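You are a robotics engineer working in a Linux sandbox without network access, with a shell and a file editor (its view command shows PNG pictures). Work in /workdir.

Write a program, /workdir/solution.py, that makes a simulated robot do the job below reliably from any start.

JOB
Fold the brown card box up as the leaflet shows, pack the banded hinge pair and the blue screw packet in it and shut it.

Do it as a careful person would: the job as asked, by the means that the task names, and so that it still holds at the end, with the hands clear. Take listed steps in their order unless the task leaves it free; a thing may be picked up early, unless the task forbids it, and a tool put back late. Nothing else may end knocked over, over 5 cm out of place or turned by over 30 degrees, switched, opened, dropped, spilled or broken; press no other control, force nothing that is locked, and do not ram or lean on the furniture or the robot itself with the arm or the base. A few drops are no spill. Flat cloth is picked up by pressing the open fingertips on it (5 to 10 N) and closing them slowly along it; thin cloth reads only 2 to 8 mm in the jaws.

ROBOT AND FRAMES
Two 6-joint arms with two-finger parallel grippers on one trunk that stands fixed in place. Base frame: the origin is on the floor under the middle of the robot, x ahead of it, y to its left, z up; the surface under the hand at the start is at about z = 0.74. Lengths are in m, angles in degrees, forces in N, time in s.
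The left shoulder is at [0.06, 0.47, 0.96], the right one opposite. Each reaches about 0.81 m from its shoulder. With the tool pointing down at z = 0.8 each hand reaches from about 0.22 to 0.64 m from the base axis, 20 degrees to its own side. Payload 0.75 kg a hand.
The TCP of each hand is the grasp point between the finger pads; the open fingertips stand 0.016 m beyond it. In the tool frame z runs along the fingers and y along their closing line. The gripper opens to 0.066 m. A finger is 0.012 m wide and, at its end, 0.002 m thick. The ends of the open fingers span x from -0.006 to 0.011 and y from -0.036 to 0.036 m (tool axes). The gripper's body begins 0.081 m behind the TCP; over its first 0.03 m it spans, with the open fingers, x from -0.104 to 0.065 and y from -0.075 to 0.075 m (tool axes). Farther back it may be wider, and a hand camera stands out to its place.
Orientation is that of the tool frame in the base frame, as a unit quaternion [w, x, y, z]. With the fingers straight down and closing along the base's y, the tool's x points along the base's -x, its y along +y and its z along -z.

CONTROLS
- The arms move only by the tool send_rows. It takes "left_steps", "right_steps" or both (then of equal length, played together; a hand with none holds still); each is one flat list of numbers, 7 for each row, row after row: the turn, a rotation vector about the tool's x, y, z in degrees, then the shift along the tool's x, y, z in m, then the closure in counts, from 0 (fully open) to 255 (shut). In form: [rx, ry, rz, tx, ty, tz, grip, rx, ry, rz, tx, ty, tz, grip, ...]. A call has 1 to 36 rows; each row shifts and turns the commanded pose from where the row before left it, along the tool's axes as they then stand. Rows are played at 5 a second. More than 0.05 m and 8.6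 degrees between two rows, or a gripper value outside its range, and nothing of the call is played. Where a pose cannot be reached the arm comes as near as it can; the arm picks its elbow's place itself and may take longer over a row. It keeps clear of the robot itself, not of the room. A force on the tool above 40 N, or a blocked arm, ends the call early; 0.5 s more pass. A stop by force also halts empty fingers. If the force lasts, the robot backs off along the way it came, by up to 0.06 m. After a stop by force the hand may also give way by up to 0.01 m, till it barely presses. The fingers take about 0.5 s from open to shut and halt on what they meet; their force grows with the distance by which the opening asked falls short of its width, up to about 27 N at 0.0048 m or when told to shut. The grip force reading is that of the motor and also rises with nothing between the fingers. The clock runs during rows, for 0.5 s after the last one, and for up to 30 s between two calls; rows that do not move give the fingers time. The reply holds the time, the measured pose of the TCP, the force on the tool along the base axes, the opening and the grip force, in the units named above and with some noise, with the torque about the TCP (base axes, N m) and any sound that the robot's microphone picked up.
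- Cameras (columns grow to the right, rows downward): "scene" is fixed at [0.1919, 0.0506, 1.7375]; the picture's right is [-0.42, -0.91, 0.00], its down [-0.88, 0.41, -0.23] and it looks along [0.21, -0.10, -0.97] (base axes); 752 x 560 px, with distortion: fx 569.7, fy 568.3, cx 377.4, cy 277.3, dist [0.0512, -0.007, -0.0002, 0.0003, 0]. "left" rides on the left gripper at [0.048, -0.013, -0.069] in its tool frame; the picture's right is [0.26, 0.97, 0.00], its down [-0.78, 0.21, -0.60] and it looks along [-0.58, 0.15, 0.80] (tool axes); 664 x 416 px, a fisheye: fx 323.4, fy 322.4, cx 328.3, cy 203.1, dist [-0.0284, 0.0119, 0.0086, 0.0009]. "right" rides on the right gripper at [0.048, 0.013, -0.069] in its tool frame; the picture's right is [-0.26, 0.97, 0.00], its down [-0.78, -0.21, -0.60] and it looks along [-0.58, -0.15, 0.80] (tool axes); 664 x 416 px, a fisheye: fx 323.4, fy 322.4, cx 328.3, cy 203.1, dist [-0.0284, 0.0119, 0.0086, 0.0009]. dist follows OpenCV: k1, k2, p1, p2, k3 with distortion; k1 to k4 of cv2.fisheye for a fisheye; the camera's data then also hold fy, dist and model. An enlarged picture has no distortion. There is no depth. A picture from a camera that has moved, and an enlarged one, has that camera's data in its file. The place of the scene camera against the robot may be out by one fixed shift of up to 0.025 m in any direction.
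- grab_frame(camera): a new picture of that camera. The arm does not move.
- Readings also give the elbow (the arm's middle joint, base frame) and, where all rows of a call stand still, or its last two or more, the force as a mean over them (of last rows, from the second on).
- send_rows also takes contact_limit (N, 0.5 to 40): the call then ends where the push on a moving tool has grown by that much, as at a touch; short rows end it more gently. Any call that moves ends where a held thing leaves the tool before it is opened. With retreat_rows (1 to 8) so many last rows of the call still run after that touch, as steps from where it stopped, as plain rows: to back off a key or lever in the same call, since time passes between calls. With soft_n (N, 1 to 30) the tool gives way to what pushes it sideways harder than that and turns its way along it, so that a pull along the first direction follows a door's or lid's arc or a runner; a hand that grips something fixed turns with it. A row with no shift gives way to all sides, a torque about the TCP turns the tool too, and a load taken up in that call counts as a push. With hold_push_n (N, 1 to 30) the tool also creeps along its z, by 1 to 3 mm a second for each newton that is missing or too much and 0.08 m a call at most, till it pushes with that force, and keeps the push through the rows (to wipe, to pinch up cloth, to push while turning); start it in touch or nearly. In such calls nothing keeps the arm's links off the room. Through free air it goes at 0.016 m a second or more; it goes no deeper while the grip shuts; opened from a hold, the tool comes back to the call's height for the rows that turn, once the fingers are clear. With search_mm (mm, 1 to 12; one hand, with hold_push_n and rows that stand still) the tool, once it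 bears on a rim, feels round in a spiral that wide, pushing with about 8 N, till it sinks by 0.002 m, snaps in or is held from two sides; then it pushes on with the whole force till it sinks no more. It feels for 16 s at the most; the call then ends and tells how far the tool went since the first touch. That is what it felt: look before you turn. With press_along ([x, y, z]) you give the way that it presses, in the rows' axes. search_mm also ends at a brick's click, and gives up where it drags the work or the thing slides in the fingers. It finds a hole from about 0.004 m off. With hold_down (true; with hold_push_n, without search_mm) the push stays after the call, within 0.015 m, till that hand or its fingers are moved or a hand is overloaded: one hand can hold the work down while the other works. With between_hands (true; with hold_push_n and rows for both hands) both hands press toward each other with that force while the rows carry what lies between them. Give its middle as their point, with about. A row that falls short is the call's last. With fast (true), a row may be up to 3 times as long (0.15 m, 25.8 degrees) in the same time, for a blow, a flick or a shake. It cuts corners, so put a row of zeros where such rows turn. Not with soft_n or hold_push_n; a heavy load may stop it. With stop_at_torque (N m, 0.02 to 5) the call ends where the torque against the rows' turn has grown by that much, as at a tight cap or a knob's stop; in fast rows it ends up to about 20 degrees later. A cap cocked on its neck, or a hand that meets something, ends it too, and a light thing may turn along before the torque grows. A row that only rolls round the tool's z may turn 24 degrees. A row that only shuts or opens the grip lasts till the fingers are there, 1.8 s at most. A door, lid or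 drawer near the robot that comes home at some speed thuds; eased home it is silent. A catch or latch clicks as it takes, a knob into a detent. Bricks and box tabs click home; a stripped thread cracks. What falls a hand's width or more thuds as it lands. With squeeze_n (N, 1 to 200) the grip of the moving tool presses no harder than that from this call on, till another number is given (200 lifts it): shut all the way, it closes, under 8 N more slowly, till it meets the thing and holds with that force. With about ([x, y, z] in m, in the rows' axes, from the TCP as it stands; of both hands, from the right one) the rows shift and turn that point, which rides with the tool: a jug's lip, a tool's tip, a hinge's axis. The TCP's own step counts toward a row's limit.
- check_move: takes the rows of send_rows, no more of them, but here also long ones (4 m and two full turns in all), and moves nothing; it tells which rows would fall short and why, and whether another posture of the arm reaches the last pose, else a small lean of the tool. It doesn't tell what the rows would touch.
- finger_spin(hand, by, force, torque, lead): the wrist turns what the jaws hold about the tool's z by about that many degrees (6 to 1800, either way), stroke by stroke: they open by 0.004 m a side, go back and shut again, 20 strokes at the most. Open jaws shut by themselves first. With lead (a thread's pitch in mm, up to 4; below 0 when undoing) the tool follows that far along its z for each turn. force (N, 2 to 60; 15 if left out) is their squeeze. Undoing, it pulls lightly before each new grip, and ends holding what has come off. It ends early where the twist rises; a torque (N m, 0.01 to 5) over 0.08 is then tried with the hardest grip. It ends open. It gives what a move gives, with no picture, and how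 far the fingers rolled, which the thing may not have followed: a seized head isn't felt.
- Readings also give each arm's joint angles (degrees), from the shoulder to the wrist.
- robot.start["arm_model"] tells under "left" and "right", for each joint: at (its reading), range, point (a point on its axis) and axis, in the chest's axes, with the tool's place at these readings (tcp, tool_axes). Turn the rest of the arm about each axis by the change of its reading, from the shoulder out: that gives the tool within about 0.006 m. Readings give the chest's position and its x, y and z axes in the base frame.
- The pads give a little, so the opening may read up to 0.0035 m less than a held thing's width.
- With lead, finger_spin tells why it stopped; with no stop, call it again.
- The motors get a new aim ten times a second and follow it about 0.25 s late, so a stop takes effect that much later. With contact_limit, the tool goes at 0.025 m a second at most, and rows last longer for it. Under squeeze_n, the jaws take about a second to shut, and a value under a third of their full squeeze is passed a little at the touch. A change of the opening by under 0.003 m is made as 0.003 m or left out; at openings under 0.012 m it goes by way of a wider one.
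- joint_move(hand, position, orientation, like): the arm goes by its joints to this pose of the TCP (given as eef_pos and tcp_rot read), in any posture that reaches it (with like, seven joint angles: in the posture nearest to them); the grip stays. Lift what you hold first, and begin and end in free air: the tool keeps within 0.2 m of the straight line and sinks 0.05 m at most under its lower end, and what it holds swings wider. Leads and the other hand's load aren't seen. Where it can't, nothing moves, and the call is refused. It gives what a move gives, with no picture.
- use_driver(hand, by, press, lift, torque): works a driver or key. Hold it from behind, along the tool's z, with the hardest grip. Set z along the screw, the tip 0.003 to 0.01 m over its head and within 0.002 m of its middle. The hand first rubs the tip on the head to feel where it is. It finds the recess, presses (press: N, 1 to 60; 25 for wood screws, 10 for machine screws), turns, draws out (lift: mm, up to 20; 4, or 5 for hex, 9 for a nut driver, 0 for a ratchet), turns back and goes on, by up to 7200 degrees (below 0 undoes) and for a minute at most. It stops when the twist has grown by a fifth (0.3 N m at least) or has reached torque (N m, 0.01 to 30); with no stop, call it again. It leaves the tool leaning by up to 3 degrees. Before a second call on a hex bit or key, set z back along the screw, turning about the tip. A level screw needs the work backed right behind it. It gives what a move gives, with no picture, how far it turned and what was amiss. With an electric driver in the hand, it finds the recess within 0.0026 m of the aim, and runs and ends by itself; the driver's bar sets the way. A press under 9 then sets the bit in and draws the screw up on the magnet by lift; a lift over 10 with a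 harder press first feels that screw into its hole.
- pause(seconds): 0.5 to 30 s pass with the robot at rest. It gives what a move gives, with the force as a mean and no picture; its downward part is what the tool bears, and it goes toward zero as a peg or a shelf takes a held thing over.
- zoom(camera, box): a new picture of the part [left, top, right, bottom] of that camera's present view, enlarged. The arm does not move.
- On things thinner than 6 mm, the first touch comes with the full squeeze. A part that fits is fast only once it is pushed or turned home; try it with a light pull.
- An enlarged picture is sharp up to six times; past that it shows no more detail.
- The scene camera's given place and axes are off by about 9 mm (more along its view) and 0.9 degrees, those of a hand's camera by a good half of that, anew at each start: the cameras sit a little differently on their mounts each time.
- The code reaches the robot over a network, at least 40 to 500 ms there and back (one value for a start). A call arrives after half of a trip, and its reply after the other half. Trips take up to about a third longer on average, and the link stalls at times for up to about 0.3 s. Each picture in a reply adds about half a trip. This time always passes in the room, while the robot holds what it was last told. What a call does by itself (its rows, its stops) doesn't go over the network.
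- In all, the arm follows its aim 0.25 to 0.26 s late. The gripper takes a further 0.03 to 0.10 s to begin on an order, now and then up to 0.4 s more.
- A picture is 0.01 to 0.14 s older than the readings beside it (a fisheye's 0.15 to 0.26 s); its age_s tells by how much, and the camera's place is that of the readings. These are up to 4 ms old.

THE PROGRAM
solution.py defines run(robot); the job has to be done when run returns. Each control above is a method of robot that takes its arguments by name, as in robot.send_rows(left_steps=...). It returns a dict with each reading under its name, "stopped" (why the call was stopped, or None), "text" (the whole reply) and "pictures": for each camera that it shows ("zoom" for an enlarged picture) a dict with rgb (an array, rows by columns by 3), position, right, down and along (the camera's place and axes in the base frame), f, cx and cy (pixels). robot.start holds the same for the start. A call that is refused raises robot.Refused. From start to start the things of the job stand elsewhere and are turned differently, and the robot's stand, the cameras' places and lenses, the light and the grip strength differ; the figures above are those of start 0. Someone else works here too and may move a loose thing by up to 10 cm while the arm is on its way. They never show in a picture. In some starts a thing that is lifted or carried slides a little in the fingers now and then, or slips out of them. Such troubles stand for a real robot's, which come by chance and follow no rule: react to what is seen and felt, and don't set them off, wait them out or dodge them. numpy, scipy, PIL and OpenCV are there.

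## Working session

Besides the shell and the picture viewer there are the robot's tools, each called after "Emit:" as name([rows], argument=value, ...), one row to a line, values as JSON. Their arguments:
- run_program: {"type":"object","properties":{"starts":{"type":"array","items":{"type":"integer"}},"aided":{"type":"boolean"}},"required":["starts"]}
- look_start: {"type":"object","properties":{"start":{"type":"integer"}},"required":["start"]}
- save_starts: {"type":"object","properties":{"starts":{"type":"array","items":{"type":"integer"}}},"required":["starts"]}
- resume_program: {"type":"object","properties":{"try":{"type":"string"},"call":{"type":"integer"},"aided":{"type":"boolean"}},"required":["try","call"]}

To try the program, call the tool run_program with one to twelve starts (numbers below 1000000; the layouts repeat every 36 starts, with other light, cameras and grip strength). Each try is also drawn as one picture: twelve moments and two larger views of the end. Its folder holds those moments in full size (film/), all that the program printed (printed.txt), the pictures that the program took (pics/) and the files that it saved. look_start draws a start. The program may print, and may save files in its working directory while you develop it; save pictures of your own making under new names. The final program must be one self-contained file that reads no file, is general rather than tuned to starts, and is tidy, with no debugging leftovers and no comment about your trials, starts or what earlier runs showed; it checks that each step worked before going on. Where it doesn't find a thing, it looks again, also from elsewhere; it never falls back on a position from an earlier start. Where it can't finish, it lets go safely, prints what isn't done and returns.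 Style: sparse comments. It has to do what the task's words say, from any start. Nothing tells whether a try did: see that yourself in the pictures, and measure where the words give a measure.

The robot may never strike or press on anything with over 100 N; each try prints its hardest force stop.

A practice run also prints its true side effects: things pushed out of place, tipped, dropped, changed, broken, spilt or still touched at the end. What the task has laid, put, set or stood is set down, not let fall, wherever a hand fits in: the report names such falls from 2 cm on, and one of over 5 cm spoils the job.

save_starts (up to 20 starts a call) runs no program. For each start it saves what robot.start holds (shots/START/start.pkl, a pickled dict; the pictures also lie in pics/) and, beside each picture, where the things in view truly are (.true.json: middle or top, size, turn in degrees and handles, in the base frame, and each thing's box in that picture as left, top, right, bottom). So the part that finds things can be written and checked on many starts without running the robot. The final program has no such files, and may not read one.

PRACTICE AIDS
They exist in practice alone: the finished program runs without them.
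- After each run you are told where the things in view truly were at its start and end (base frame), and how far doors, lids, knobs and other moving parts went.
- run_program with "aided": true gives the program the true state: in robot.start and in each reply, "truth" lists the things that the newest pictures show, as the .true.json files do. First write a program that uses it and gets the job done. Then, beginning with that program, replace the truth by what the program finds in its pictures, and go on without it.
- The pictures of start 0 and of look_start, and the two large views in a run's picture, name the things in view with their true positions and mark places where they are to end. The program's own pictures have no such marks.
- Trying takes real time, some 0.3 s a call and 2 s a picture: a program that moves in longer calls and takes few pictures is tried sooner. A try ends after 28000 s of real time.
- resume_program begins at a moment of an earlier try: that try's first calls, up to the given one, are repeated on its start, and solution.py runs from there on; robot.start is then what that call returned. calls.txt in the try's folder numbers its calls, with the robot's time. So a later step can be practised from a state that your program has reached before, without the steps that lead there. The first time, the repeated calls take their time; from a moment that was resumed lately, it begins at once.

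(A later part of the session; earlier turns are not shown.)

```bash
cd /workdir; for s in 0 8 22 24; do echo == $s; grep -E '^(LOOK|##|FAILED|CAL)' runs/039_start$s/log.txt | cut -c1-110; done; awk '/## fold_front/{f=1} f' runs/039_start24/log.txt | grep -E '^[0-9]+ (scoop|roll|rock|lock|tow)' | cut -c1-140 | head -48
```

```text
== 0
## get_ready 0 t0
CAL [0.99, 0.97, 0.95, 1.0, 1.0, 0.71, 0.98, 0.98, 0.93, 0.93, 0.96, 1.0, 0.84, 1.0, 0.98, 1.0, 0.94, 0.98, 0.
## raise_sides 43 t123
LOOK 57 t161 [ 0.1 -0.7 -0.6]  agree 0.95
LOOK 71 t190 [ 0.  -0.8 -0.3]  agree 0.95
LOOK 81 t209 [-0.3 -0.6 -0.5]  agree 0.91
LOOK 97 t239 [-0.2 -0.8 -0.5] fs17-4  agree 0.91
LOOK 110 t272 [-0.  -0.8 -0.5] fs33+3  agree 0.90
LOOK 123 t303 [ 0.3 -0.6 -0.4] fs66+1  agree 0.90
LOOK 134 t361 [-0.3 -1.  -0.4] fs89+0 ffe-17+17 fbe-17+17  agree 0.83
LOOK 144 t380 [ 0.3 -0.7 -0.7]  agree 0.92
LOOK 158 t409 [-0.1 -0.4 -0.5]  agree 0.91
LOOK 173 t439 [-0.2 -0.8 -0.5] ns18+1  agree 0.91
LOOK 186 t472 [-0.2 -0.7 -0.3] ns36+1  agree 0.91
LOOK 199 t504 [-0.3 -0.6 -0.3] ns70+0  agree 0.92
LOOK 210 t563 [-0.5 -0.4 -0.1] ns84+1  agree 0.83
## fold_ears 210 t563
LOOK 220 t582 [-0.3 -0.6 -0.5]  agree 0.82
LOOK 245 t674 [-0.3 -0.4 -0.4]  agree 0.77
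LOOK 271 t766 [-0.1 -0.6 -0.4]  agree 0.73
## fold_front 271 t766
LOOK 289 t806 [-0.2 -0.6 -0.3] iw15-2  agree 0.72
LOOK 305 t846 [-0.5 -0.7 -0.6] iw19-1  agree 0.71
LOOK 320 t889 [-0.7 -0.9 -0.3] iw24+0  agree 0.75
LOOK 336 t936 [-0.5 -2.2 -0.4] iw32+1  agree 0.74
LOOK 346 t956 [-0.3 -0.7 -0.4]  agree 0.73
LOOK 361 t1000 [-0.3 -0.3 -0.6] fw45+0 iw32+3  agree 0.77
LOOK 371 t1021 [-0.4 -0.6 -0.4]  agree 0.60
LOOK 413 t1119 [  9.5 -70.9  -2.6] fw62+33 wt2+50 iw32+24 fs72+17 ns68+17 BAD agree 0.09
LOOK 423 t1137 [-0.3 -0.8 -0.3]  agree 0.91
LOOK 466 t1241 [ -1.6 -49.   -0.6] fw62+31 wt5+47 iw37+19 BAD agree 0.20
LOOK 509 t1344 [ -2.8 -87.7  -0.6] fw51+24 wt4+48 BAD agree 0.18
LOOK 519 t1363 [-0.3  0.5 -0.5]  agree 0.88
LOOK 561 t1461 [ -2.7 -56.   -1.1] fw64+26 wt5+47 BAD agree 0.18
FAILED fold_front the front wall does not lock
== 8
## get_ready 0 t0
CAL [0.9, 0.95, 0.98, 0.99, 0.96, 0.98, 0.96, 0.95, 0.99, 0.98, 0.92, 0.95, 0.98, 0.95, 1.0, 0.94, 0.91, 0.97,
## raise_sides 46 t146
LOOK 56 t171 [ 0.1 -0.9  0.3]  agree 0.85
LOOK 66 t190 [ 0.5 -0.3 -0.5]  agree 0.90
LOOK 76 t210 [ 0.6 -0.5 -0.3]  agree 0.86
LOOK 86 t230 [ 0.6 -0.9 -0.7]  agree 0.86
LOOK 96 t251 [ 0.4 -0.2 -0.4]  agree 0.89
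LOOK 106 t272 [ 0.  -0.8 -0.1]  agree 0.88
LOOK 118 t297 [ 0.7 -0.2 -0.6]  agree 0.91
LOOK 128 t319 [ 0.7 -0.6 -0.7]  agree 0.86
LOOK 138 t341 [ 0.9 -0.2 -0.7]  agree 0.86
LOOK 148 t363 [ 0.2 -0.4  0.3]  agree 0.88
FAILED raise_sides the box does not slide to its place
== 22
## get_ready 0 t0
CAL [0.98, 0.87, 0.99, 0.97, 0.96, 0.96, 0.85, 0.99, 0.95, 0.9, 0.96, 0.99, 0.93, 0.99, 0.96, 0.96, 1.0, 0.99,
## raise_sides 48 t152
LOOK 62 t190 [ 1.3 -0.3  0.2]  agree 0.74
LOOK 76 t220 [ 1.3 -0.6  0.2]  agree 0.72
LOOK 90 t250 [ 0.8 -0.8  0.1]  agree 0.74
LOOK 106 t281 [ 1.1 -0.7  0.5] fs15-7  agree 0.81
LOOK 119 t311 [ 1.1 -0.9  0.3] fs30-0  agree 0.74
LOOK 132 t341 [ 1.3 -0.6  0.2] fs51+2  agree 0.75
LOOK 145 t371 [ 1.7 -0.7  0.2] fs63+2  agree 0.75
LOOK 156 t431 [ 1.7 -0.2  0.2] fs87+1 ffe-13+13 fbe-12+12  agree 0.68
LOOK 166 t452 [ 1.  -0.7  0.3]  agree 0.75
LOOK 183 t485 [ 1.1 -0.6  0.3] ns22+0  agree 0.73
LOOK 197 t520 [ 1.  -0.7  0.1] ns42+1  agree 0.77
LOOK 210 t550 [ 0.8 -0.4  0.1] ns66+1  agree 0.74
LOOK 221 t609 [ 1.2 -0.8  0.3] ns86-5 nfe-12+12 nbe-12+12  agree 0.70
## fold_ears 221 t609
LOOK 231 t629 [ 1.1 -0.3  0.4]  agree 0.72
LOOK 256 t722 [ 1.7 -0.5  0.1]  agree 0.72
LOOK 282 t816 [ 1.4 -0.5  0.2]  agree 0.73
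## fold_front 282 t816
LOOK 298 t855 [ 0.9 -0.1  0.4] iw16-4  agree 0.73
LOOK 313 t894 [ 1.9 -0.2  0.3] iw26-2  agree 0.72
LOOK 327 t931 [1.6 0.3 0.5] iw43-1  agree 0.72
LOOK 341 t962 [1.3 0.3 0.3]  agree 0.72
LOOK 355 t993 [1.2 0.2 0.3]  agree 0.72
LOOK 370 t1039 [0.9 0.2 0.3] fw5-1 iw44-2  agree 0.73
LOOK 385 t1085 [1.  0.3 0.3] fw10-1 iw46-1  agree 0.74
LOOK 400 t1132 [1.  0.5 0.2] fw32-2 iw46+3  agree 0.69
FAILED fold_front the front wall does not come up
== 24
## get_ready 0 t0
CAL [0.97, 0.99, 0.99, 1.0, 0.98, 0.98, 0.99, 1.0, 0.99, 0.95, 0.96, 0.99, 0.85, 1.0, 0.99, 0.99, 0.88, 0.99, 
## raise_sides 45 t131
LOOK 59 t169 [-0.1 -0.4 -0.1]  agree 0.97
LOOK 73 t198 [ 0.2 -0.7 -0.2]  agree 0.97
LOOK 87 t226 [-0.1 -0.4 -0.4]  agree 0.95
LOOK 103 t254 [ 0.7 -0.5 -0.3] fs11+1  agree 0.98
LOOK 117 t292 [ 0.4 -0.5 -0.2] fs19+2  agree 0.94
LOOK 130 t324 [-0.1 -0.8  0.2] fs36+0  agree 0.95
LOOK 143 t355 [ 0.6 -0.2 -0.2] fs69+1  agree 0.96
LOOK 154 t412 [ 0.1 -0.4 -0.4] fs89+0 ffe-17+17 fbe-17+17  agree 0.87
LOOK 164 t431 [-0.2 -0.7  0.3]  agree 0.99
LOOK 178 t459 [ 0.2 -0.7  0. ]  agree 0.98
LOOK 193 t489 [-0.1 -0.5 -0.4] ns18+3  agree 0.98
LOOK 206 t522 [-0.5 -0.9  0.2] ns33+1  agree 0.97
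LOOK 219 t550 [ 0.1 -0.9 -0.4] ns53+0  agree 0.98
LOOK 232 t578 [-0.6 -1.   0.4] ns66-0  agree 0.96
LOOK 244 t638 [-0.1 -0.7  0.2] ns86-1 nfe-13+13 nbe-13+13  agree 0.90
## fold_ears 244 t638
LOOK 254 t656 [ 0.2 -0.7 -0.2]  agree 0.97
LOOK 264 t674 [ 0.2 -0.4 -0. ]  agree 0.96
LOOK 289 t763 [ 0.1 -0.3 -0.1]  agree 0.86
LOOK 314 t852 [-0.2 -0.5 -0.5]  agree 0.75
## fold_front 314 t852
LOOK 331 t890 [-0.2 -0.8  0. ] iw16+2  agree 0.77
LOOK 346 t933 [ 0.5 -0.7 -0.1] iw20+1  agree 0.75
LOOK 361 t975 [ 0.5 -0.9  0. ] iw26+1  agree 0.72
LOOK 375 t1016 [ 0.8 -1.  -0. ] iw33+1  agree 0.72
LOOK 385 t1036 [ 0.4 -0.8 -0.1]  agree 0.74
LOOK 400 t1079 [-0.2 -0.5 -0.5] fw43+3 iw33-4  agree 0.72
LOOK 410 t1099 [-0.7 -0.6 -0.7]  agree 0.56
LOOK 454 t1203 [-0.4  0.8  0.4] fw52+0 wt34+18 iw73-17  agree 0.97
LOOK 464 t1225 [ 0.5 -0.8 -0.1]  agree 0.96
LOOK 474 t1243 [ 0.4 -0.9  0.1]  agree 0.95
LOOK 518 t1344 [-0.2  0.7  0.4] fw52+0 wt34+18 iw73-17  agree 0.96
LOOK 528 t1366 [ 0.4 -0.8 -0. ]  agree 0.95
LOOK 571 t1462 [0.3 0.1 0.1] fw52+1 wt34+18 iw73-17  agree 0.97
LOOK 581 t1483 [ 0.6 -0.8 -0.5]  agree 0.94
LOOK 625 t1586 [0.2 0.6 0.2] fw52+0 wt34+18 iw73-17  agree 0.96
FAILED fold_front the front wall does not lock
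379 tow/to |l e[-1,7,-1] F[-2,6,9] w66/0 @397,209,0.7
380 tow/to |l e[0,6,-1] F[-1,4,11] w66/0 @398,198,0.7
389 scoop_front/sw |r e[2,0,1] F[-3,-4,2] w66/0 @397,198,0.7
390 scoop_front/mo |r e[0,0,2] F[-2,-3,2] w66/0 @397,198,0.7
391 scoop_front/mo |r e[0,-1,-1] F[-3,-2,2] w66/0 @397,198,0.7
392 scoop_front/mo |r e[0,-2,-5] F[0,-3,-4] w66/0 fw14 wt6 iw49 @397,198,0.7
393 scoop_front/mo |r e[3,-3,4] F[-3,-6,3] w66/0 fw77 iw53 @397,198,0.7
395 scoop_front/mo |r e[0,-1,-1] F[-1,1,-3] w66/0 fw43 wt1 iw33 @397,198,0.7
404 tow/to |l e[7,8,-1] F[7,4,16] w66/1 fw39 @358,160,-1.5
405 tow/to |l e[7,9,-1] F[4,6,15] w66/1 @346,151,-2.4
414 roll_front/sw |r e[-1,2,2] F[-2,-3,1] w30/0 @342,149,-2.4
415 roll_front/mo |r e[0,0,2] F[-1,-3,3] w30/0 @342,149,-2.4
416 roll_front/mo |r e[1,-1,-1] F[-2,-4,2] w30/0 fw80 wt4 iw43 @342,149,-2.4
417 roll_front/mo |r e[-1,5,11] F[1,4,5] w18/17 ns87 fw90 fs87 wt28 ffe90 iw127 @342,149,-2.4
418 roll_front/mo |r e[-1,3,8] F[-1,-1,12] w13/22 wt43 iw124 @342,149,-2.4
419 rock/mo |r e[0,4,7] F[-3,-4,6] w12/20 wt50 @342,150,-2.2
420 rock/mo |r e[1,4,8] F[-3,-4,7] w12/19 @342,151,-2.2
423 tow/to |r e[1,5,7] F[2,6,2] w8/20 @339,40,0.4
424 tow/to |r e[1,4,7] F[2,6,2] w8/21 @337,32,0.6
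425 rock/mo |r e[0,5,7] F[2,5,17] w8/20 iw119 @337,25,0.6
426 rock/mo |r e[-1,6,7] F[1,4,14] w8/22 @336,22,0.9
427 rock/mo |r e[-1,6,6] F[1,2,14] w10/23 @336,21,0.4
428 rock/mo |r e[-1,7,5] F[-1,2,13] w12/24 @336,20,0.6
429 rock/mo |r e[-2,6,4] F[1,2,10] w14/23 @335,17,0.4
430 rock/mo |r e[-2,6,2] F[0,2,10] w17/23 @335,16,0.7
431 rock/mo |r e[-2,5,1] F[-1,-1,11] w20/23 @335,14,0.7
432 rock/mo |r e[1,-4,4] F[0,-4,20] w8/22 @337,23,0.6
433 rock/mo |r e[0,3,4] F[2,3,13] w8/20 @337,22,0.6
434 rock/mo |r e[-1,4,3] F[0,0,12] w8/21 @336,20,0.4
435 rock/mo |r e[-1,4,3] F[-1,0,10] w10/23 @336,18,0.6
436 rock/mo |r e[-2,5,2] F[0,3,11] w12/23 @336,18,0.4
437 rock/mo |r e[-2,4,1] F[0,2,9] w15/23 @335,16,0.6
438 rock/mo |r e[-2,5,-1] F[1,1,8] w18/23 @335,16,0.4
439 rock/mo |r e[-2,4,0] F[-2,-1,7] w21/23 @335,14,0.7
440 rock/mo |r e[1,-5,1] F[0,-4,17] w8/21 @337,21,0.7
441 rock/mo |r e[-1,0,1] F[0,1,10] w8/21 @336,19,0.7
442 rock/mo |r e[-1,1,1] F[-1,1,9] w8/22 @336,18,0.4
443 rock/mo |r e[-1,3,0] F[0,1,10] w10/23 @336,18,0.4
444 rock/mo |r e[-2,2,-1] F[0,-1,8] w13/23 @335,16,0.4
445 rock/mo |r e[-2,3,-1] F[-2,-2,7] w16/22 @335,15,0.2
446 rock/mo |r e[-2,4,0] F[-1,-2,8] w18/23 @335,15,0.5
447 rock/mo |r e[-2,5,0] F[-2,0,8] w21/23 @335,14,0.6
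448 rock/mo |r e[0,-6,-1] F[0,-2,14] w8/21 @337,20,1.1
449 lock_front/mo |r e[0,-4,-3] F[0,0,2] w34/0 fw88 wt46 iw103 @337,12,0.9
450 lock_front/mo |r e[1,-1,-2] F[0,1,-2] w34/2 wt43 iw98 @339,9,0.9
458 tow/to |l e[-2,-5,-1] F[1,-6,10] w66/0 fw49 @349,130,4.9
459 tow/to |l e[-5,-9,-1] F[2,-9,13] w65/0 @350,133,4.9
468 tow/to |l e[-1,-2,-1] F[2,-4,14] w66/0 @347,149,5.1
```

```bash
cd /workdir; grep -n -A32 'def roll\b\|def roll(\|def front' dev/m2.py | cut -c1-230 | head -60; grep -l -i click runs/*/printed.txt runs/*/log.txt 2>/dev/null
```

```text
111:    def roll(s,x=-20):
112-        h='right'
113-        def P(y,z,lean,gap,force=(0,0,0)):
114-            Q=rx(lean);return s.at(vec(x,y,z)-Q@Y*gap/2,Q@tool(0,0),gap,force)
115-        def B(fw,wt,iw,d=28,f=0):
116-            t=fw+wt+iw;y=-71.6-50.1*cos(fw)-6.6*cos(fw+wt)-d*cos(t)-2.5*sin(t);z=1.5+50.1*sin(fw)+6.6*sin(fw+wt)+d*sin(t)-2.5*cos(t);lean=min(45,(270-t)*.75)
117-            return P(y,z,lean,max((y+73.1+25*cos(fw))/cos(lean),30 if t<180 else 8),(0,f*max(sin(t),0),f*min(cos(t),-.4*(t>180))))
118-        f,r=s.angle['front wall'],s.angle['wall top']+s.angle['inner wall']
119-        w=B(f-14,r,0);s.swing(right=w._replace(tip=w.tip+vec(0,-15,50)));s.move(h,w,speed=12);s.settle(h)
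120-        s.move(h,*[B(f+(86-f)*t,r+4*t,3*t,f=3*t) for t in np.linspace(0,1,6)],speed=7);s.say('up',h)
121-        for bs in(((88,42,8),(88,58,9)),((88,72,10),(88,84,10)),((88,92,20),(88,93,40)),((89,93,55),(89,93,68)),((90,92,80),(90,90,90))): s.move(h,*[B(*b,f=8) for b in bs],speed=4,spin=3,rows=1,squeeze_n=27);s.say(f'roll {bs[-
122-        s.move(h,B(90,90,90,f=8)._replace(gap=0),rows=6);s.say('shut',h)
123-        s.unhold('left');s.park('left');w=s.arms[h].way;top=s.at((x,-73.1,50),np.eye(3)).tip
124-        for a in(-6,-12,-17)[:3*('click' not in s.heard_all)]:
125-            Q=turn(rz(s.yaw)@X*a);s.move(h,Way(top+Q@(w.tip-top),Q@w.R,0,w.force),spin=2.5,squeeze_n=200);s.say(f'rock {a}',h)
126-        s.move(h,w,spin=4);s.say('back',h)
127-        s.move(h,P(-50,24,0,36),rows=5);s.say('open',h);s.move(h,P(-50,90,0,36),speed=12);s.say('off',h)
128-
129-    def lid_up(s):
130-        h='left';b0=s.angle['lid flap']
131-        def H(bw,lid,b,gap,t=16):
132-            e=bw+lid;p=vec(0,71.6+50*cos(bw)+132.9*cos(e)+t*cos(e+b),1.5+50*sin(bw)+132.9*sin(e)+t*sin(e+b));return s.at(p,rx(e+b-90)@tool(0,0),gap)
133-        s.swing(left=H(0,0,b0,36,95));s.move(h,H(0,0,b0,36),speed=12);s.settle(h);s.move(h,H(0,0,b0,0),rows=6,squeeze_n=12);s.say('grip',h)
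134-        s.move(h,*[H(bw,min(bw/4,6),b0-bw/4,0) for bw in np.linspace(0,80,9)],speed=12,spin=4);s.say('lid up',h);s.wait(5)
135-        s.move(h,*[H(bw,bw/14,b0-bw/5,0) for bw in(65,55,42)],speed=12,spin=4);s.move(h,H(40,2,b0-8,24),rows=4);s.move(h,H(38,2,b0-8,24,70),speed=12);s.say('off',h)
136-    def corner(s):
137-        h='right'
138-        def P(y,z): return s.at((0,y,z),tool(90,50),50)
139-        s.swing(right=P(-90,130));s.move(h,P(-84,40),speed=10);s.settle(h);s.move(h,P(-77,38),speed=3);s.say('backstop',h)
140-    def lid_way(s,bw,lid,f=0,back=0):
141-        e=bw+lid;r=np.interp(e,(40,90,150),(64,50,54));y=71.6+50*cos(bw)+r*cos(e)+2.5*sin(e);z=1.5+50*sin(bw)+r*sin(e)-2.5*cos(e)
142-        lean=np.interp(e,(40,90,125,155,180),(72,52,48,36,24));gap=np.clip((73.5-y)/cos(lean),6,OPEN);Q=rx(-lean)
143-        return s.at(vec(0,y,z)+Q@Y*gap/2,Q@tool(0,0),gap,(0,-f*sin(e)-back,f*cos(e)))
runs/033_start25/printed.txt
```

```bash
cd /workdir; awk '/## fold_front/{f=1} f' runs/038_start8/log.txt | grep -E '^[0-9]+ (roll|rock|lock|tow)' | cut -c1-120 | awk '/roll_front\/sw/{n++} n==2' | head -28
```

```text
412 roll_front/sw |r e[1,0,-4] F[-2,-4,1] w31/0 @352,150,3.4
413 roll_front/mo |r e[1,-1,0] F[-3,-3,2] w31/0 @352,150,3.4
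414 roll_front/mo |r e[1,-1,5] F[-4,-8,9] w48/3 nbe78 ns88 fw79 nfe110 @352,150,3.4
415 roll_front/mo |r e[1,9,24] F[2,9,11] w33/21 ns91 iw87 wt26 fw86 nfe112 @352,151,3.6
416 roll_front/mo |r e[2,8,23] F[-4,-7,19] w32/23 iw94 wt22 nfe108 @352,151,3.8
419 tow/mo |r e[3,14,23] F[3,9,12] w26/25 nfe103 @349,52,0.6
420 tow/mo |r e[4,13,23] F[3,9,14] w25/22 @345,34,0.6
421 rock_front/mo |r e[4,8,26] F[-3,-2,18] w21/19 wt26 @346,34,0.6
422 rock_front/mo |r e[6,9,26] F[-2,-6,21] w19/18 wt32 ffe94 fw91 nfe101 @347,38,0.4
423 rock_front/mo |r e[4,5,11] F[-1,-3,13] w12/17 ns88 wt73 ffe90 nfe90 @347,36,0.0
424 rock_front/mo |r e[2,6,7] F[0,-1,8] w12/19 @344,29,0.0
425 rock_front/mo |r e[1,6,6] F[-2,0,6] w12/18 @344,26,-0.2
426 rock_front/mo |r e[1,5,5] F[-2,-1,7] w12/18 @344,24,-0.4
427 rock_front/mo |r e[0,5,4] F[-1,-2,5] w12/18 @343,22,-0.4
428 rock_front/mo |r e[0,4,3] F[-1,-1,5] w12/19 iw101 @343,20,-0.5
429 rock_front/mo |r e[0,3,2] F[-2,-4,4] w12/19 iw103 wt70 @343,18,-0.6
430 rock_front/mo |r e[0,3,2] F[-2,-4,4] w12/20 @343,18,-0.4
431 rock_front/mo |r e[0,4,1] F[-3,-3,3] w10/21 iw108 wt72 @343,18,-0.4
432 rock_front/mo |r e[0,4,2] F[-2,-2,5] w11/21 iw105 wt75 @343,18,-0.6
433 rock_front/mo |r e[-1,5,2] F[-3,-2,4] w12/21 bw3 iw103 wt77 @343,17,-0.4
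434 rock_front/mo |r e[-1,5,3] F[0,0,5] w13/21 @342,17,-0.7
435 rock_front/mo |r e[-2,1,-2] F[-1,-2,0] w34/0 bw-0 iw101 @342,15,-0.7
436 rock_front/mo |r e[-1,2,2] F[0,-1,-2] w34/0 @342,15,-0.7
444 tow/mo |l e[-3,-2,-1] F[0,-5,10] w66/0 @348,116,3.4
445 tow/mo |l e[-6,-2,-1] F[-3,-3,12] w66/0 @349,118,3.3
454 tow/mo |l e[-2,-3,-1] F[2,-5,13] w66/0 @351,139,2.4
455 tow/mo |l e[-4,-7,-1] F[-1,-7,12] w66/0 @351,141,2.4
```

```bash
cd /workdir; grep -n -E '^[0-9]* ?(up|roll|shut|rock|back|open|off)' runs/033_start25/printed.txt | cut -c1-170 | head -24; echo; awk '/## fold_front/{f=1} f' runs/039_start0/log.txt | grep -E '^[0-9]+ (roll|rock|lock|tow)' | cut -c1-120 | awk '/roll_front\/sw/{n++} n==1' | head -10; awk '/## fold_front/{f=1} f' runs/039_start22/log.txt | grep -E '^[0-9]+ (scoop)' | cut -c1-120|head -12; sed -n '/## raise_sides/,/LOOK 87/p' runs/039_start24/log.txt | grep -E 'hold|tow' | cut -c1-120 | head -20
```

```text
2:212 rock -3 |r e[0,1,0] F[-3,-4,9] w8/18 iw113 wt67 @361,45,-6.0
3:213 rock -6 |r e[0,1,0] F[-1,-4,8] w9/18 iw109 wt71 @361,45,-6.0
4:214 rock -9 |r e[0,2,0] F[-1,-3,7] w10/16 iw105 wt75 @361,45,-6.0
5:215 rock -12 |r e[0,3,0] F[-2,-2,10] w10/17 iw101 wt80 @361,45,-6.0 heard: click, click
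6:216 rock -15 |r e[0,3,1] F[-3,-5,8] w11/17  @361,45,-6.0
7:217 open |r e[-3,-3,-11] F[-2,-3,2] w14/5  @360,41,-6.0
8:218 open |r e[-3,-3,-11] F[-1,-4,2] w14/5  @360,41,-6.0
9:219 open |r e[-4,-4,-14] F[-1,-1,0] w17/0 iw99 @360,40,-6.0
10:220 open |r e[-4,-4,-14] F[0,-2,1] w25/0  @360,40,-6.0
11:221 open |r e[-4,-4,-14] F[-1,-2,1] w34/0  @360,40,-6.0
12:222 up |r e[-2,1,-4] F[0,0,-2] w34/0  @360,40,-6.0
14:225 up |r e[1,-1,-4] F[0,-1,-2] w0/18  @360,40,-6.0

375 roll_front/sw |r e[1,-2,-2] F[-2,-3,2] w30/0 @352,147,-0.9
376 roll_front/mo |r e[-1,1,1] F[-2,-3,2] w30/0 @352,147,-0.9
377 roll_front/mo |r e[1,-1,0] F[-2,-5,2] w30/0 fw84 wt5 iw42 @352,147,-0.9
378 roll_front/mo |r e[1,17,41] F[1,7,20] w10/0 ns69 fw102 nfe133 fs72 wt12 iw51 ffe141 @352,147,-0.9
379 roll_front/mo |r e[1,15,38] F[-2,2,24] w0/20 fw106 nfe145 fs68 iw48 ffe148 @352,147,-0.9
382 tow/to |r e[-3,-4,-5] F[2,5,-1] w0/20 ns68 fw55 nfe89 fs72 wt2 iw32 ffe90 @353,154,-0.6
383 tow/to |r e[-1,-3,-3] F[-1,-2,2] w0/20 @353,154,-0.6
384 rock/mo |r e[-5,-7,-10] F[0,-1,1] w0/20 @353,154,-0.6
385 rock/mo |r e[-5,-8,-9] F[-2,-4,0] w0/20 @353,154,-0.6
386 rock/mo |r e[-6,-7,-10] F[-4,-6,1] w0/20 @353,154,-0.6
359 scoop_front/sw |r e[1,0,-1] F[-3,-3,1] w66/0 @395,198,-5.6
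360 scoop_front/mo |r e[0,2,0] F[-3,-3,2] w66/0 @395,198,-5.6
361 scoop_front/mo |r e[1,0,1] F[-2,-4,2] w66/0 @395,198,-5.6
362 scoop_front/mo |r e[0,-3,-6] F[0,-2,-4] w66/0 fw13 wt5 iw56 @395,198,-5.6
363 scoop_front/mo |r e[1,0,2] F[-4,-5,1] w66/0 fw5 wt-1 iw44 @395,198,-5.6
365 scoop_front/mo |r e[2,0,0] F[0,0,-2] w66/0 @395,198,-5.6
374 scoop_front/sw |r e[5,-2,-3] F[-2,-3,2] w66/0 @395,198,-5.6
375 scoop_front/mo |r e[-1,1,1] F[-2,-4,3] w66/0 @395,198,-5.6
376 scoop_front/mo |r e[0,-1,0] F[-2,-5,2] w66/0 @395,198,-5.6
377 scoop_front/mo |r e[0,-3,-5] F[0,-1,-4] w66/0 fw17 wt3 iw50 @395,198,-5.6
378 scoop_front/mo |r e[-1,0,2] F[-4,-6,1] w66/0 fw10 wt-1 iw46 @395,198,-5.6
380 scoop_front/mo |r e[0,-1,1] F[0,0,-3] w66/0 @395,198,-5.6
46 hold/sw |l e[-5,-3,-3] F[-3,3,1] w0/18 |r e[-1,-2,0] F[1,-1,1] w66/0 @448,73,36.0
47 hold/mo |l e[-1,0,-1] F[0,-1,1] w0/18 @448,73,36.0
48 hold/mo |l e[0,1,-1] F[3,-3,14] w0/18 @449,72,36.1
49 hold/sw |r e[2,2,7] F[-4,-5,1] w0/16 @449,73,36.3
50 hold/mo |r e[-1,-1,0] F[-2,-4,2] w0/16 @449,73,36.2
51 hold/mo |r e[-1,1,2] F[5,6,13] w0/16 @449,73,36.2
52 tow/to |l e[-5,-6,-1] F[1,-8,14] w0/17 |r e[16,-11,2] F[7,0,15] w0/16 @421,151,19.2
53 tow/to |l e[-6,-2,0] F[-3,-4,11] w0/17 |r e[19,-12,2] F[7,0,16] w0/16 @415,161,15.4
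60 hold/sw |l e[-1,1,2] F[1,0,3] w0/18 |r e[2,-1,0] F[2,2,0] w66/0 @415,162,15.3
61 hold/mo |l e[-1,-1,-1] F[0,1,3] w0/18 @415,162,15.2
62 hold/mo |l e[-1,1,0] F[1,-2,16] w0/18 @415,162,15.1
63 hold/sw |r e[-1,2,1] F[-4,-6,1] w0/18 @415,162,15.1
64 hold/mo |r e[-1,-1,-1] F[-4,-6,1] w0/18 @415,162,15.1
65 hold/mo |r e[1,1,2] F[1,3,12] w0/19 @415,162,15.2
66 tow/to |l e[-7,-4,0] F[-5,-5,12] w0/18 |r e[18,-10,2] F[8,0,14] w0/18 @411,168,11.3
67 tow/to |l e[-8,-3,0] F[-6,-3,16] w0/19 |r e[19,-11,2] F[5,-7,14] w0/18 @410,174,8.0
74 hold/sw |l e[1,0,0] F[0,0,2] w0/18 |r e[2,-1,0] F[4,1,0] w66/0 @410,177,7.8
75 hold/mo |l e[-2,1,-1] F[0,0,2] w0/18 @410,177,7.8
76 hold/mo |l e[1,-1,-1] F[4,-1,14] w0/18 @410,177,7.8
77 hold/sw |r e[-2,0,3] F[-2,-6,1] w0/18 @410,177,7.9
```

```bash
cd /workdir; awk '/## fold_front/{f=1} f' runs/038_start8/log.txt | grep -E '^[0-9]+ (roll|rock|lock|tow)' | cut -c1-120 | awk '/roll_front\/sw/{n++} n==1' | head -20; grep -h -E '^[0-9]* ?(up|roll|shut|rock|back)' runs/03[0-2]_start25/printed.txt runs/02[6-9]_start25/printed.txt | cut -c1-130 | head -40
```

```text
350 roll_front/sw |r e[1,0,-1] F[-3,-3,2] w30/0 @348,144,-2.5
351 roll_front/mo |r e[1,1,1] F[-2,-3,1] w30/0 @348,144,-2.4
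352 roll_front/mo |r e[0,0,1] F[-3,-4,2] w30/0 fw85 @348,144,-2.4
353 roll_front/mo |r e[-2,4,7] F[3,10,3] w16/24 fs89 ns89 iw71 wt91 ffe90 fw89 @348,144,-2.2
354 roll_front/mo |r e[-2,4,7] F[2,6,11] w16/24 @348,144,-2.2
357 tow/mo |r e[0,3,7] F[0,5,5] w16/22 iw74 wt89 @350,44,-0.4
358 tow/mo |r e[1,4,7] F[0,3,4] w16/23 @349,39,0.2
359 rock_front/mo |r e[2,0,8] F[2,-1,9] w15/18 iw81 wt84 @350,41,0.4
360 rock_front/mo |r e[3,0,8] F[2,0,8] w15/18 @352,47,0.4
361 rock_front/mo |r e[2,4,8] F[-2,1,8] w15/18 @351,46,0.2
362 rock_front/mo |r e[1,4,8] F[-1,0,7] w15/19 @350,38,0.0
363 rock_front/mo |r e[1,5,8] F[-2,-1,8] w14/19 @350,37,0.0
364 rock_front/mo |r e[0,4,8] F[-2,-2,9] w14/18 @349,35,0.0
365 rock_front/mo |r e[0,5,7] F[-1,1,7] w14/19 @349,35,-0.2
366 rock_front/mo |r e[0,5,7] F[0,0,9] w15/20 @349,34,-0.4
367 rock_front/mo |r e[0,5,7] F[-2,-1,6] w15/21 iw84 @349,32,0.0
368 rock_front/mo |r e[0,6,6] F[-2,-2,8] w15/22 iw89 wt78 nfe91 @349,31,-0.2
369 rock_front/mo |r e[0,5,6] F[-2,-2,6] w16/21 @349,29,0.0
370 rock_front/mo |r e[0,4,6] F[-2,-4,6] w17/21 @349,27,-0.2
371 rock_front/mo |r e[0,5,5] F[-3,-3,7] w18/21 iw92 ffe92 @349,27,0.0
79 rolled |l e[1,2,-3] F[-8,2,17] w49/0  @404,176,2.7
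85 rolled |l e[-3,1,0] F[-6,2,16] w52/4 ls64 @413,178,3.3
91 rolled |l e[0,2,-1] F[-2,0,16] w42/0 ls94 @423,179,4.0
97 rolled |l e[-3,1,1] F[-4,1,20] w24/0 ls118 @429,180,4.2
142 rolled |l e[-6,7,-3] F[0,-4,18] w48/0  @400,189,-0.4
155 up |r e[0,-1,0] F[-4,-5,2] w66/0  @402,188,0.0
171 up |r e[0,2,2] F[0,-2,3] w30/0  @388,67,-0.6 row 5 (right hand): the force on the tool passed its limit at 40 N (the readings 
172 roll (88, 12, 55) |r e[-5,-3,-8] F[0,1,1] w39/0  @388,67,-0.6
173 roll (88, 12, 82) |r e[-6,-8,-14] F[1,2,1] w43/0  @388,67,-0.6
174 roll (88, 14, 120) |r e[-5,-6,-10] F[0,-1,2] w32/0  @388,67,-0.6
175 roll (89, 45, 115) |r e[-6,-3,-7] F[-1,-1,2] w32/0  @388,67,-0.6 right hand out of reach, approached as far as the arm can: ro
176 roll (90, 90, 90) |r e[-2,-7,-7] F[-1,-2,0] w10/0  @388,67,-0.6
177 shut |r e[-4,-7,-10] F[-1,-2,1] w0/26  @388,67,-0.6
180 rock -6 |r e[-1,-7,-8] F[-3,-4,1] w0/26  @388,67,-0.6
181 rock -12 |r e[-2,-5,-9] F[-2,-4,1] w0/26  @388,67,-0.6
182 rock -17 |r e[-2,-4,-10] F[-2,-4,1] w0/26  @388,67,-0.6
183 back |r e[-2,-11,-3] F[0,2,0] w0/26  @388,66,-0.4
140 rolled |l e[-4,6,-2] F[2,-6,18] w51/7 iw14 rfe90 wt26 @400,187,-0.6
141 rolled |l e[-4,7,-2] F[1,-7,15] w53/6 iw13 wt28 @399,189,-0.4
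147 rolled |l e[-4,1,0] F[-2,1,18] w54/1 iw13 wt34 @401,204,-0.7
153 rolled |l e[-4,-1,0] F[2,-3,14] w53/0 wt14 @400,218,-1.3
159 rolled |l e[-5,0,-1] F[4,-7,13] w52/0 wt16 @401,233,-2.0
165 rolled |l e[-4,-1,0] F[1,-3,17] w53/4 iw12 wt49 @402,245,-2.0
183 up |r e[2,-1,3] F[-4,-6,3] w66/0 fw79 @396,177,-2.5
199 up |r e[1,0,2] F[-1,-4,3] w30/0 fw81 iw3 wt31 @363,47,-5.2
200 roll (88, 58, 9) |r e[0,1,2] F[-1,-1,5] w43/2 fw91 iw8 lfe96 rfe95 wt46 @363,47,-5.2
201 roll (88, 84, 10) |r e[-1,-2,0] F[2,2,6] w51/2 fw88 iw10 ls88 rs88 wt82 @363,47,-5.2
202 roll (88, 93, 40) |r e[0,1,7] F[0,1,10] w39/4 iw20 lfe93 ls91 rs92 wt96 @363,47,-5.2
203 roll (89, 93, 68) |r e[3,2,6] F[1,1,4] w20/4 iw54 lfe90 rfe90 @363,47,-5.2
204 roll (90, 90, 90) |r e[3,5,7] F[2,2,4] w16/29 iw62 @363,47,-5.2
205 shut |r e[3,5,7] F[3,5,6] w16/29  @362,47,-5.4
208 rock -6 |r e[1,5,8] F[0,-2,6] w17/31 iw64 @361,45,-5.8
209 rock -12 |r e[1,7,9] F[-2,-1,7] w18/33 iw68 ls90 wt92 @361,43,-6.2
210 rock -17 |r e[1,8,10] F[0,1,8] w19/33 fw90 iw71 wt89 @360,43,-6.2
211 back |r e[1,0,10] F[0,0,7] w8/33 iw116 rs90 wt64 @361,45,-6.0
137 up |r e[2,-2,3] F[-6,-10,3] w66/0 fw95 lfe116 rfe120 rs77 wt10 @405,185,1.4
152 up |r e[2,0,0] F[-1,-4,1] w30/0 fw92 iw24 lfe95 rfe97 wt4 @388,77,-1.6
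153 roll (12, 78) |r e[2,5,11] F[-2,-3,8] w41/2 fw95 iw45 lfe107 rfe113 wt14 @388,77,-1.6
155 roll (30, 95) |r e[3,9,21] F[-6,-10,16] w40/6 iw52 lfe111 rfe120 wt19 @388,78,-1.6
157 roll (60, 97) |r e[6,11,29] F[-7,-12,20] w25/14 iw64 lfe114 ls76 rfe118 wt17 @388,78,-2.0
```

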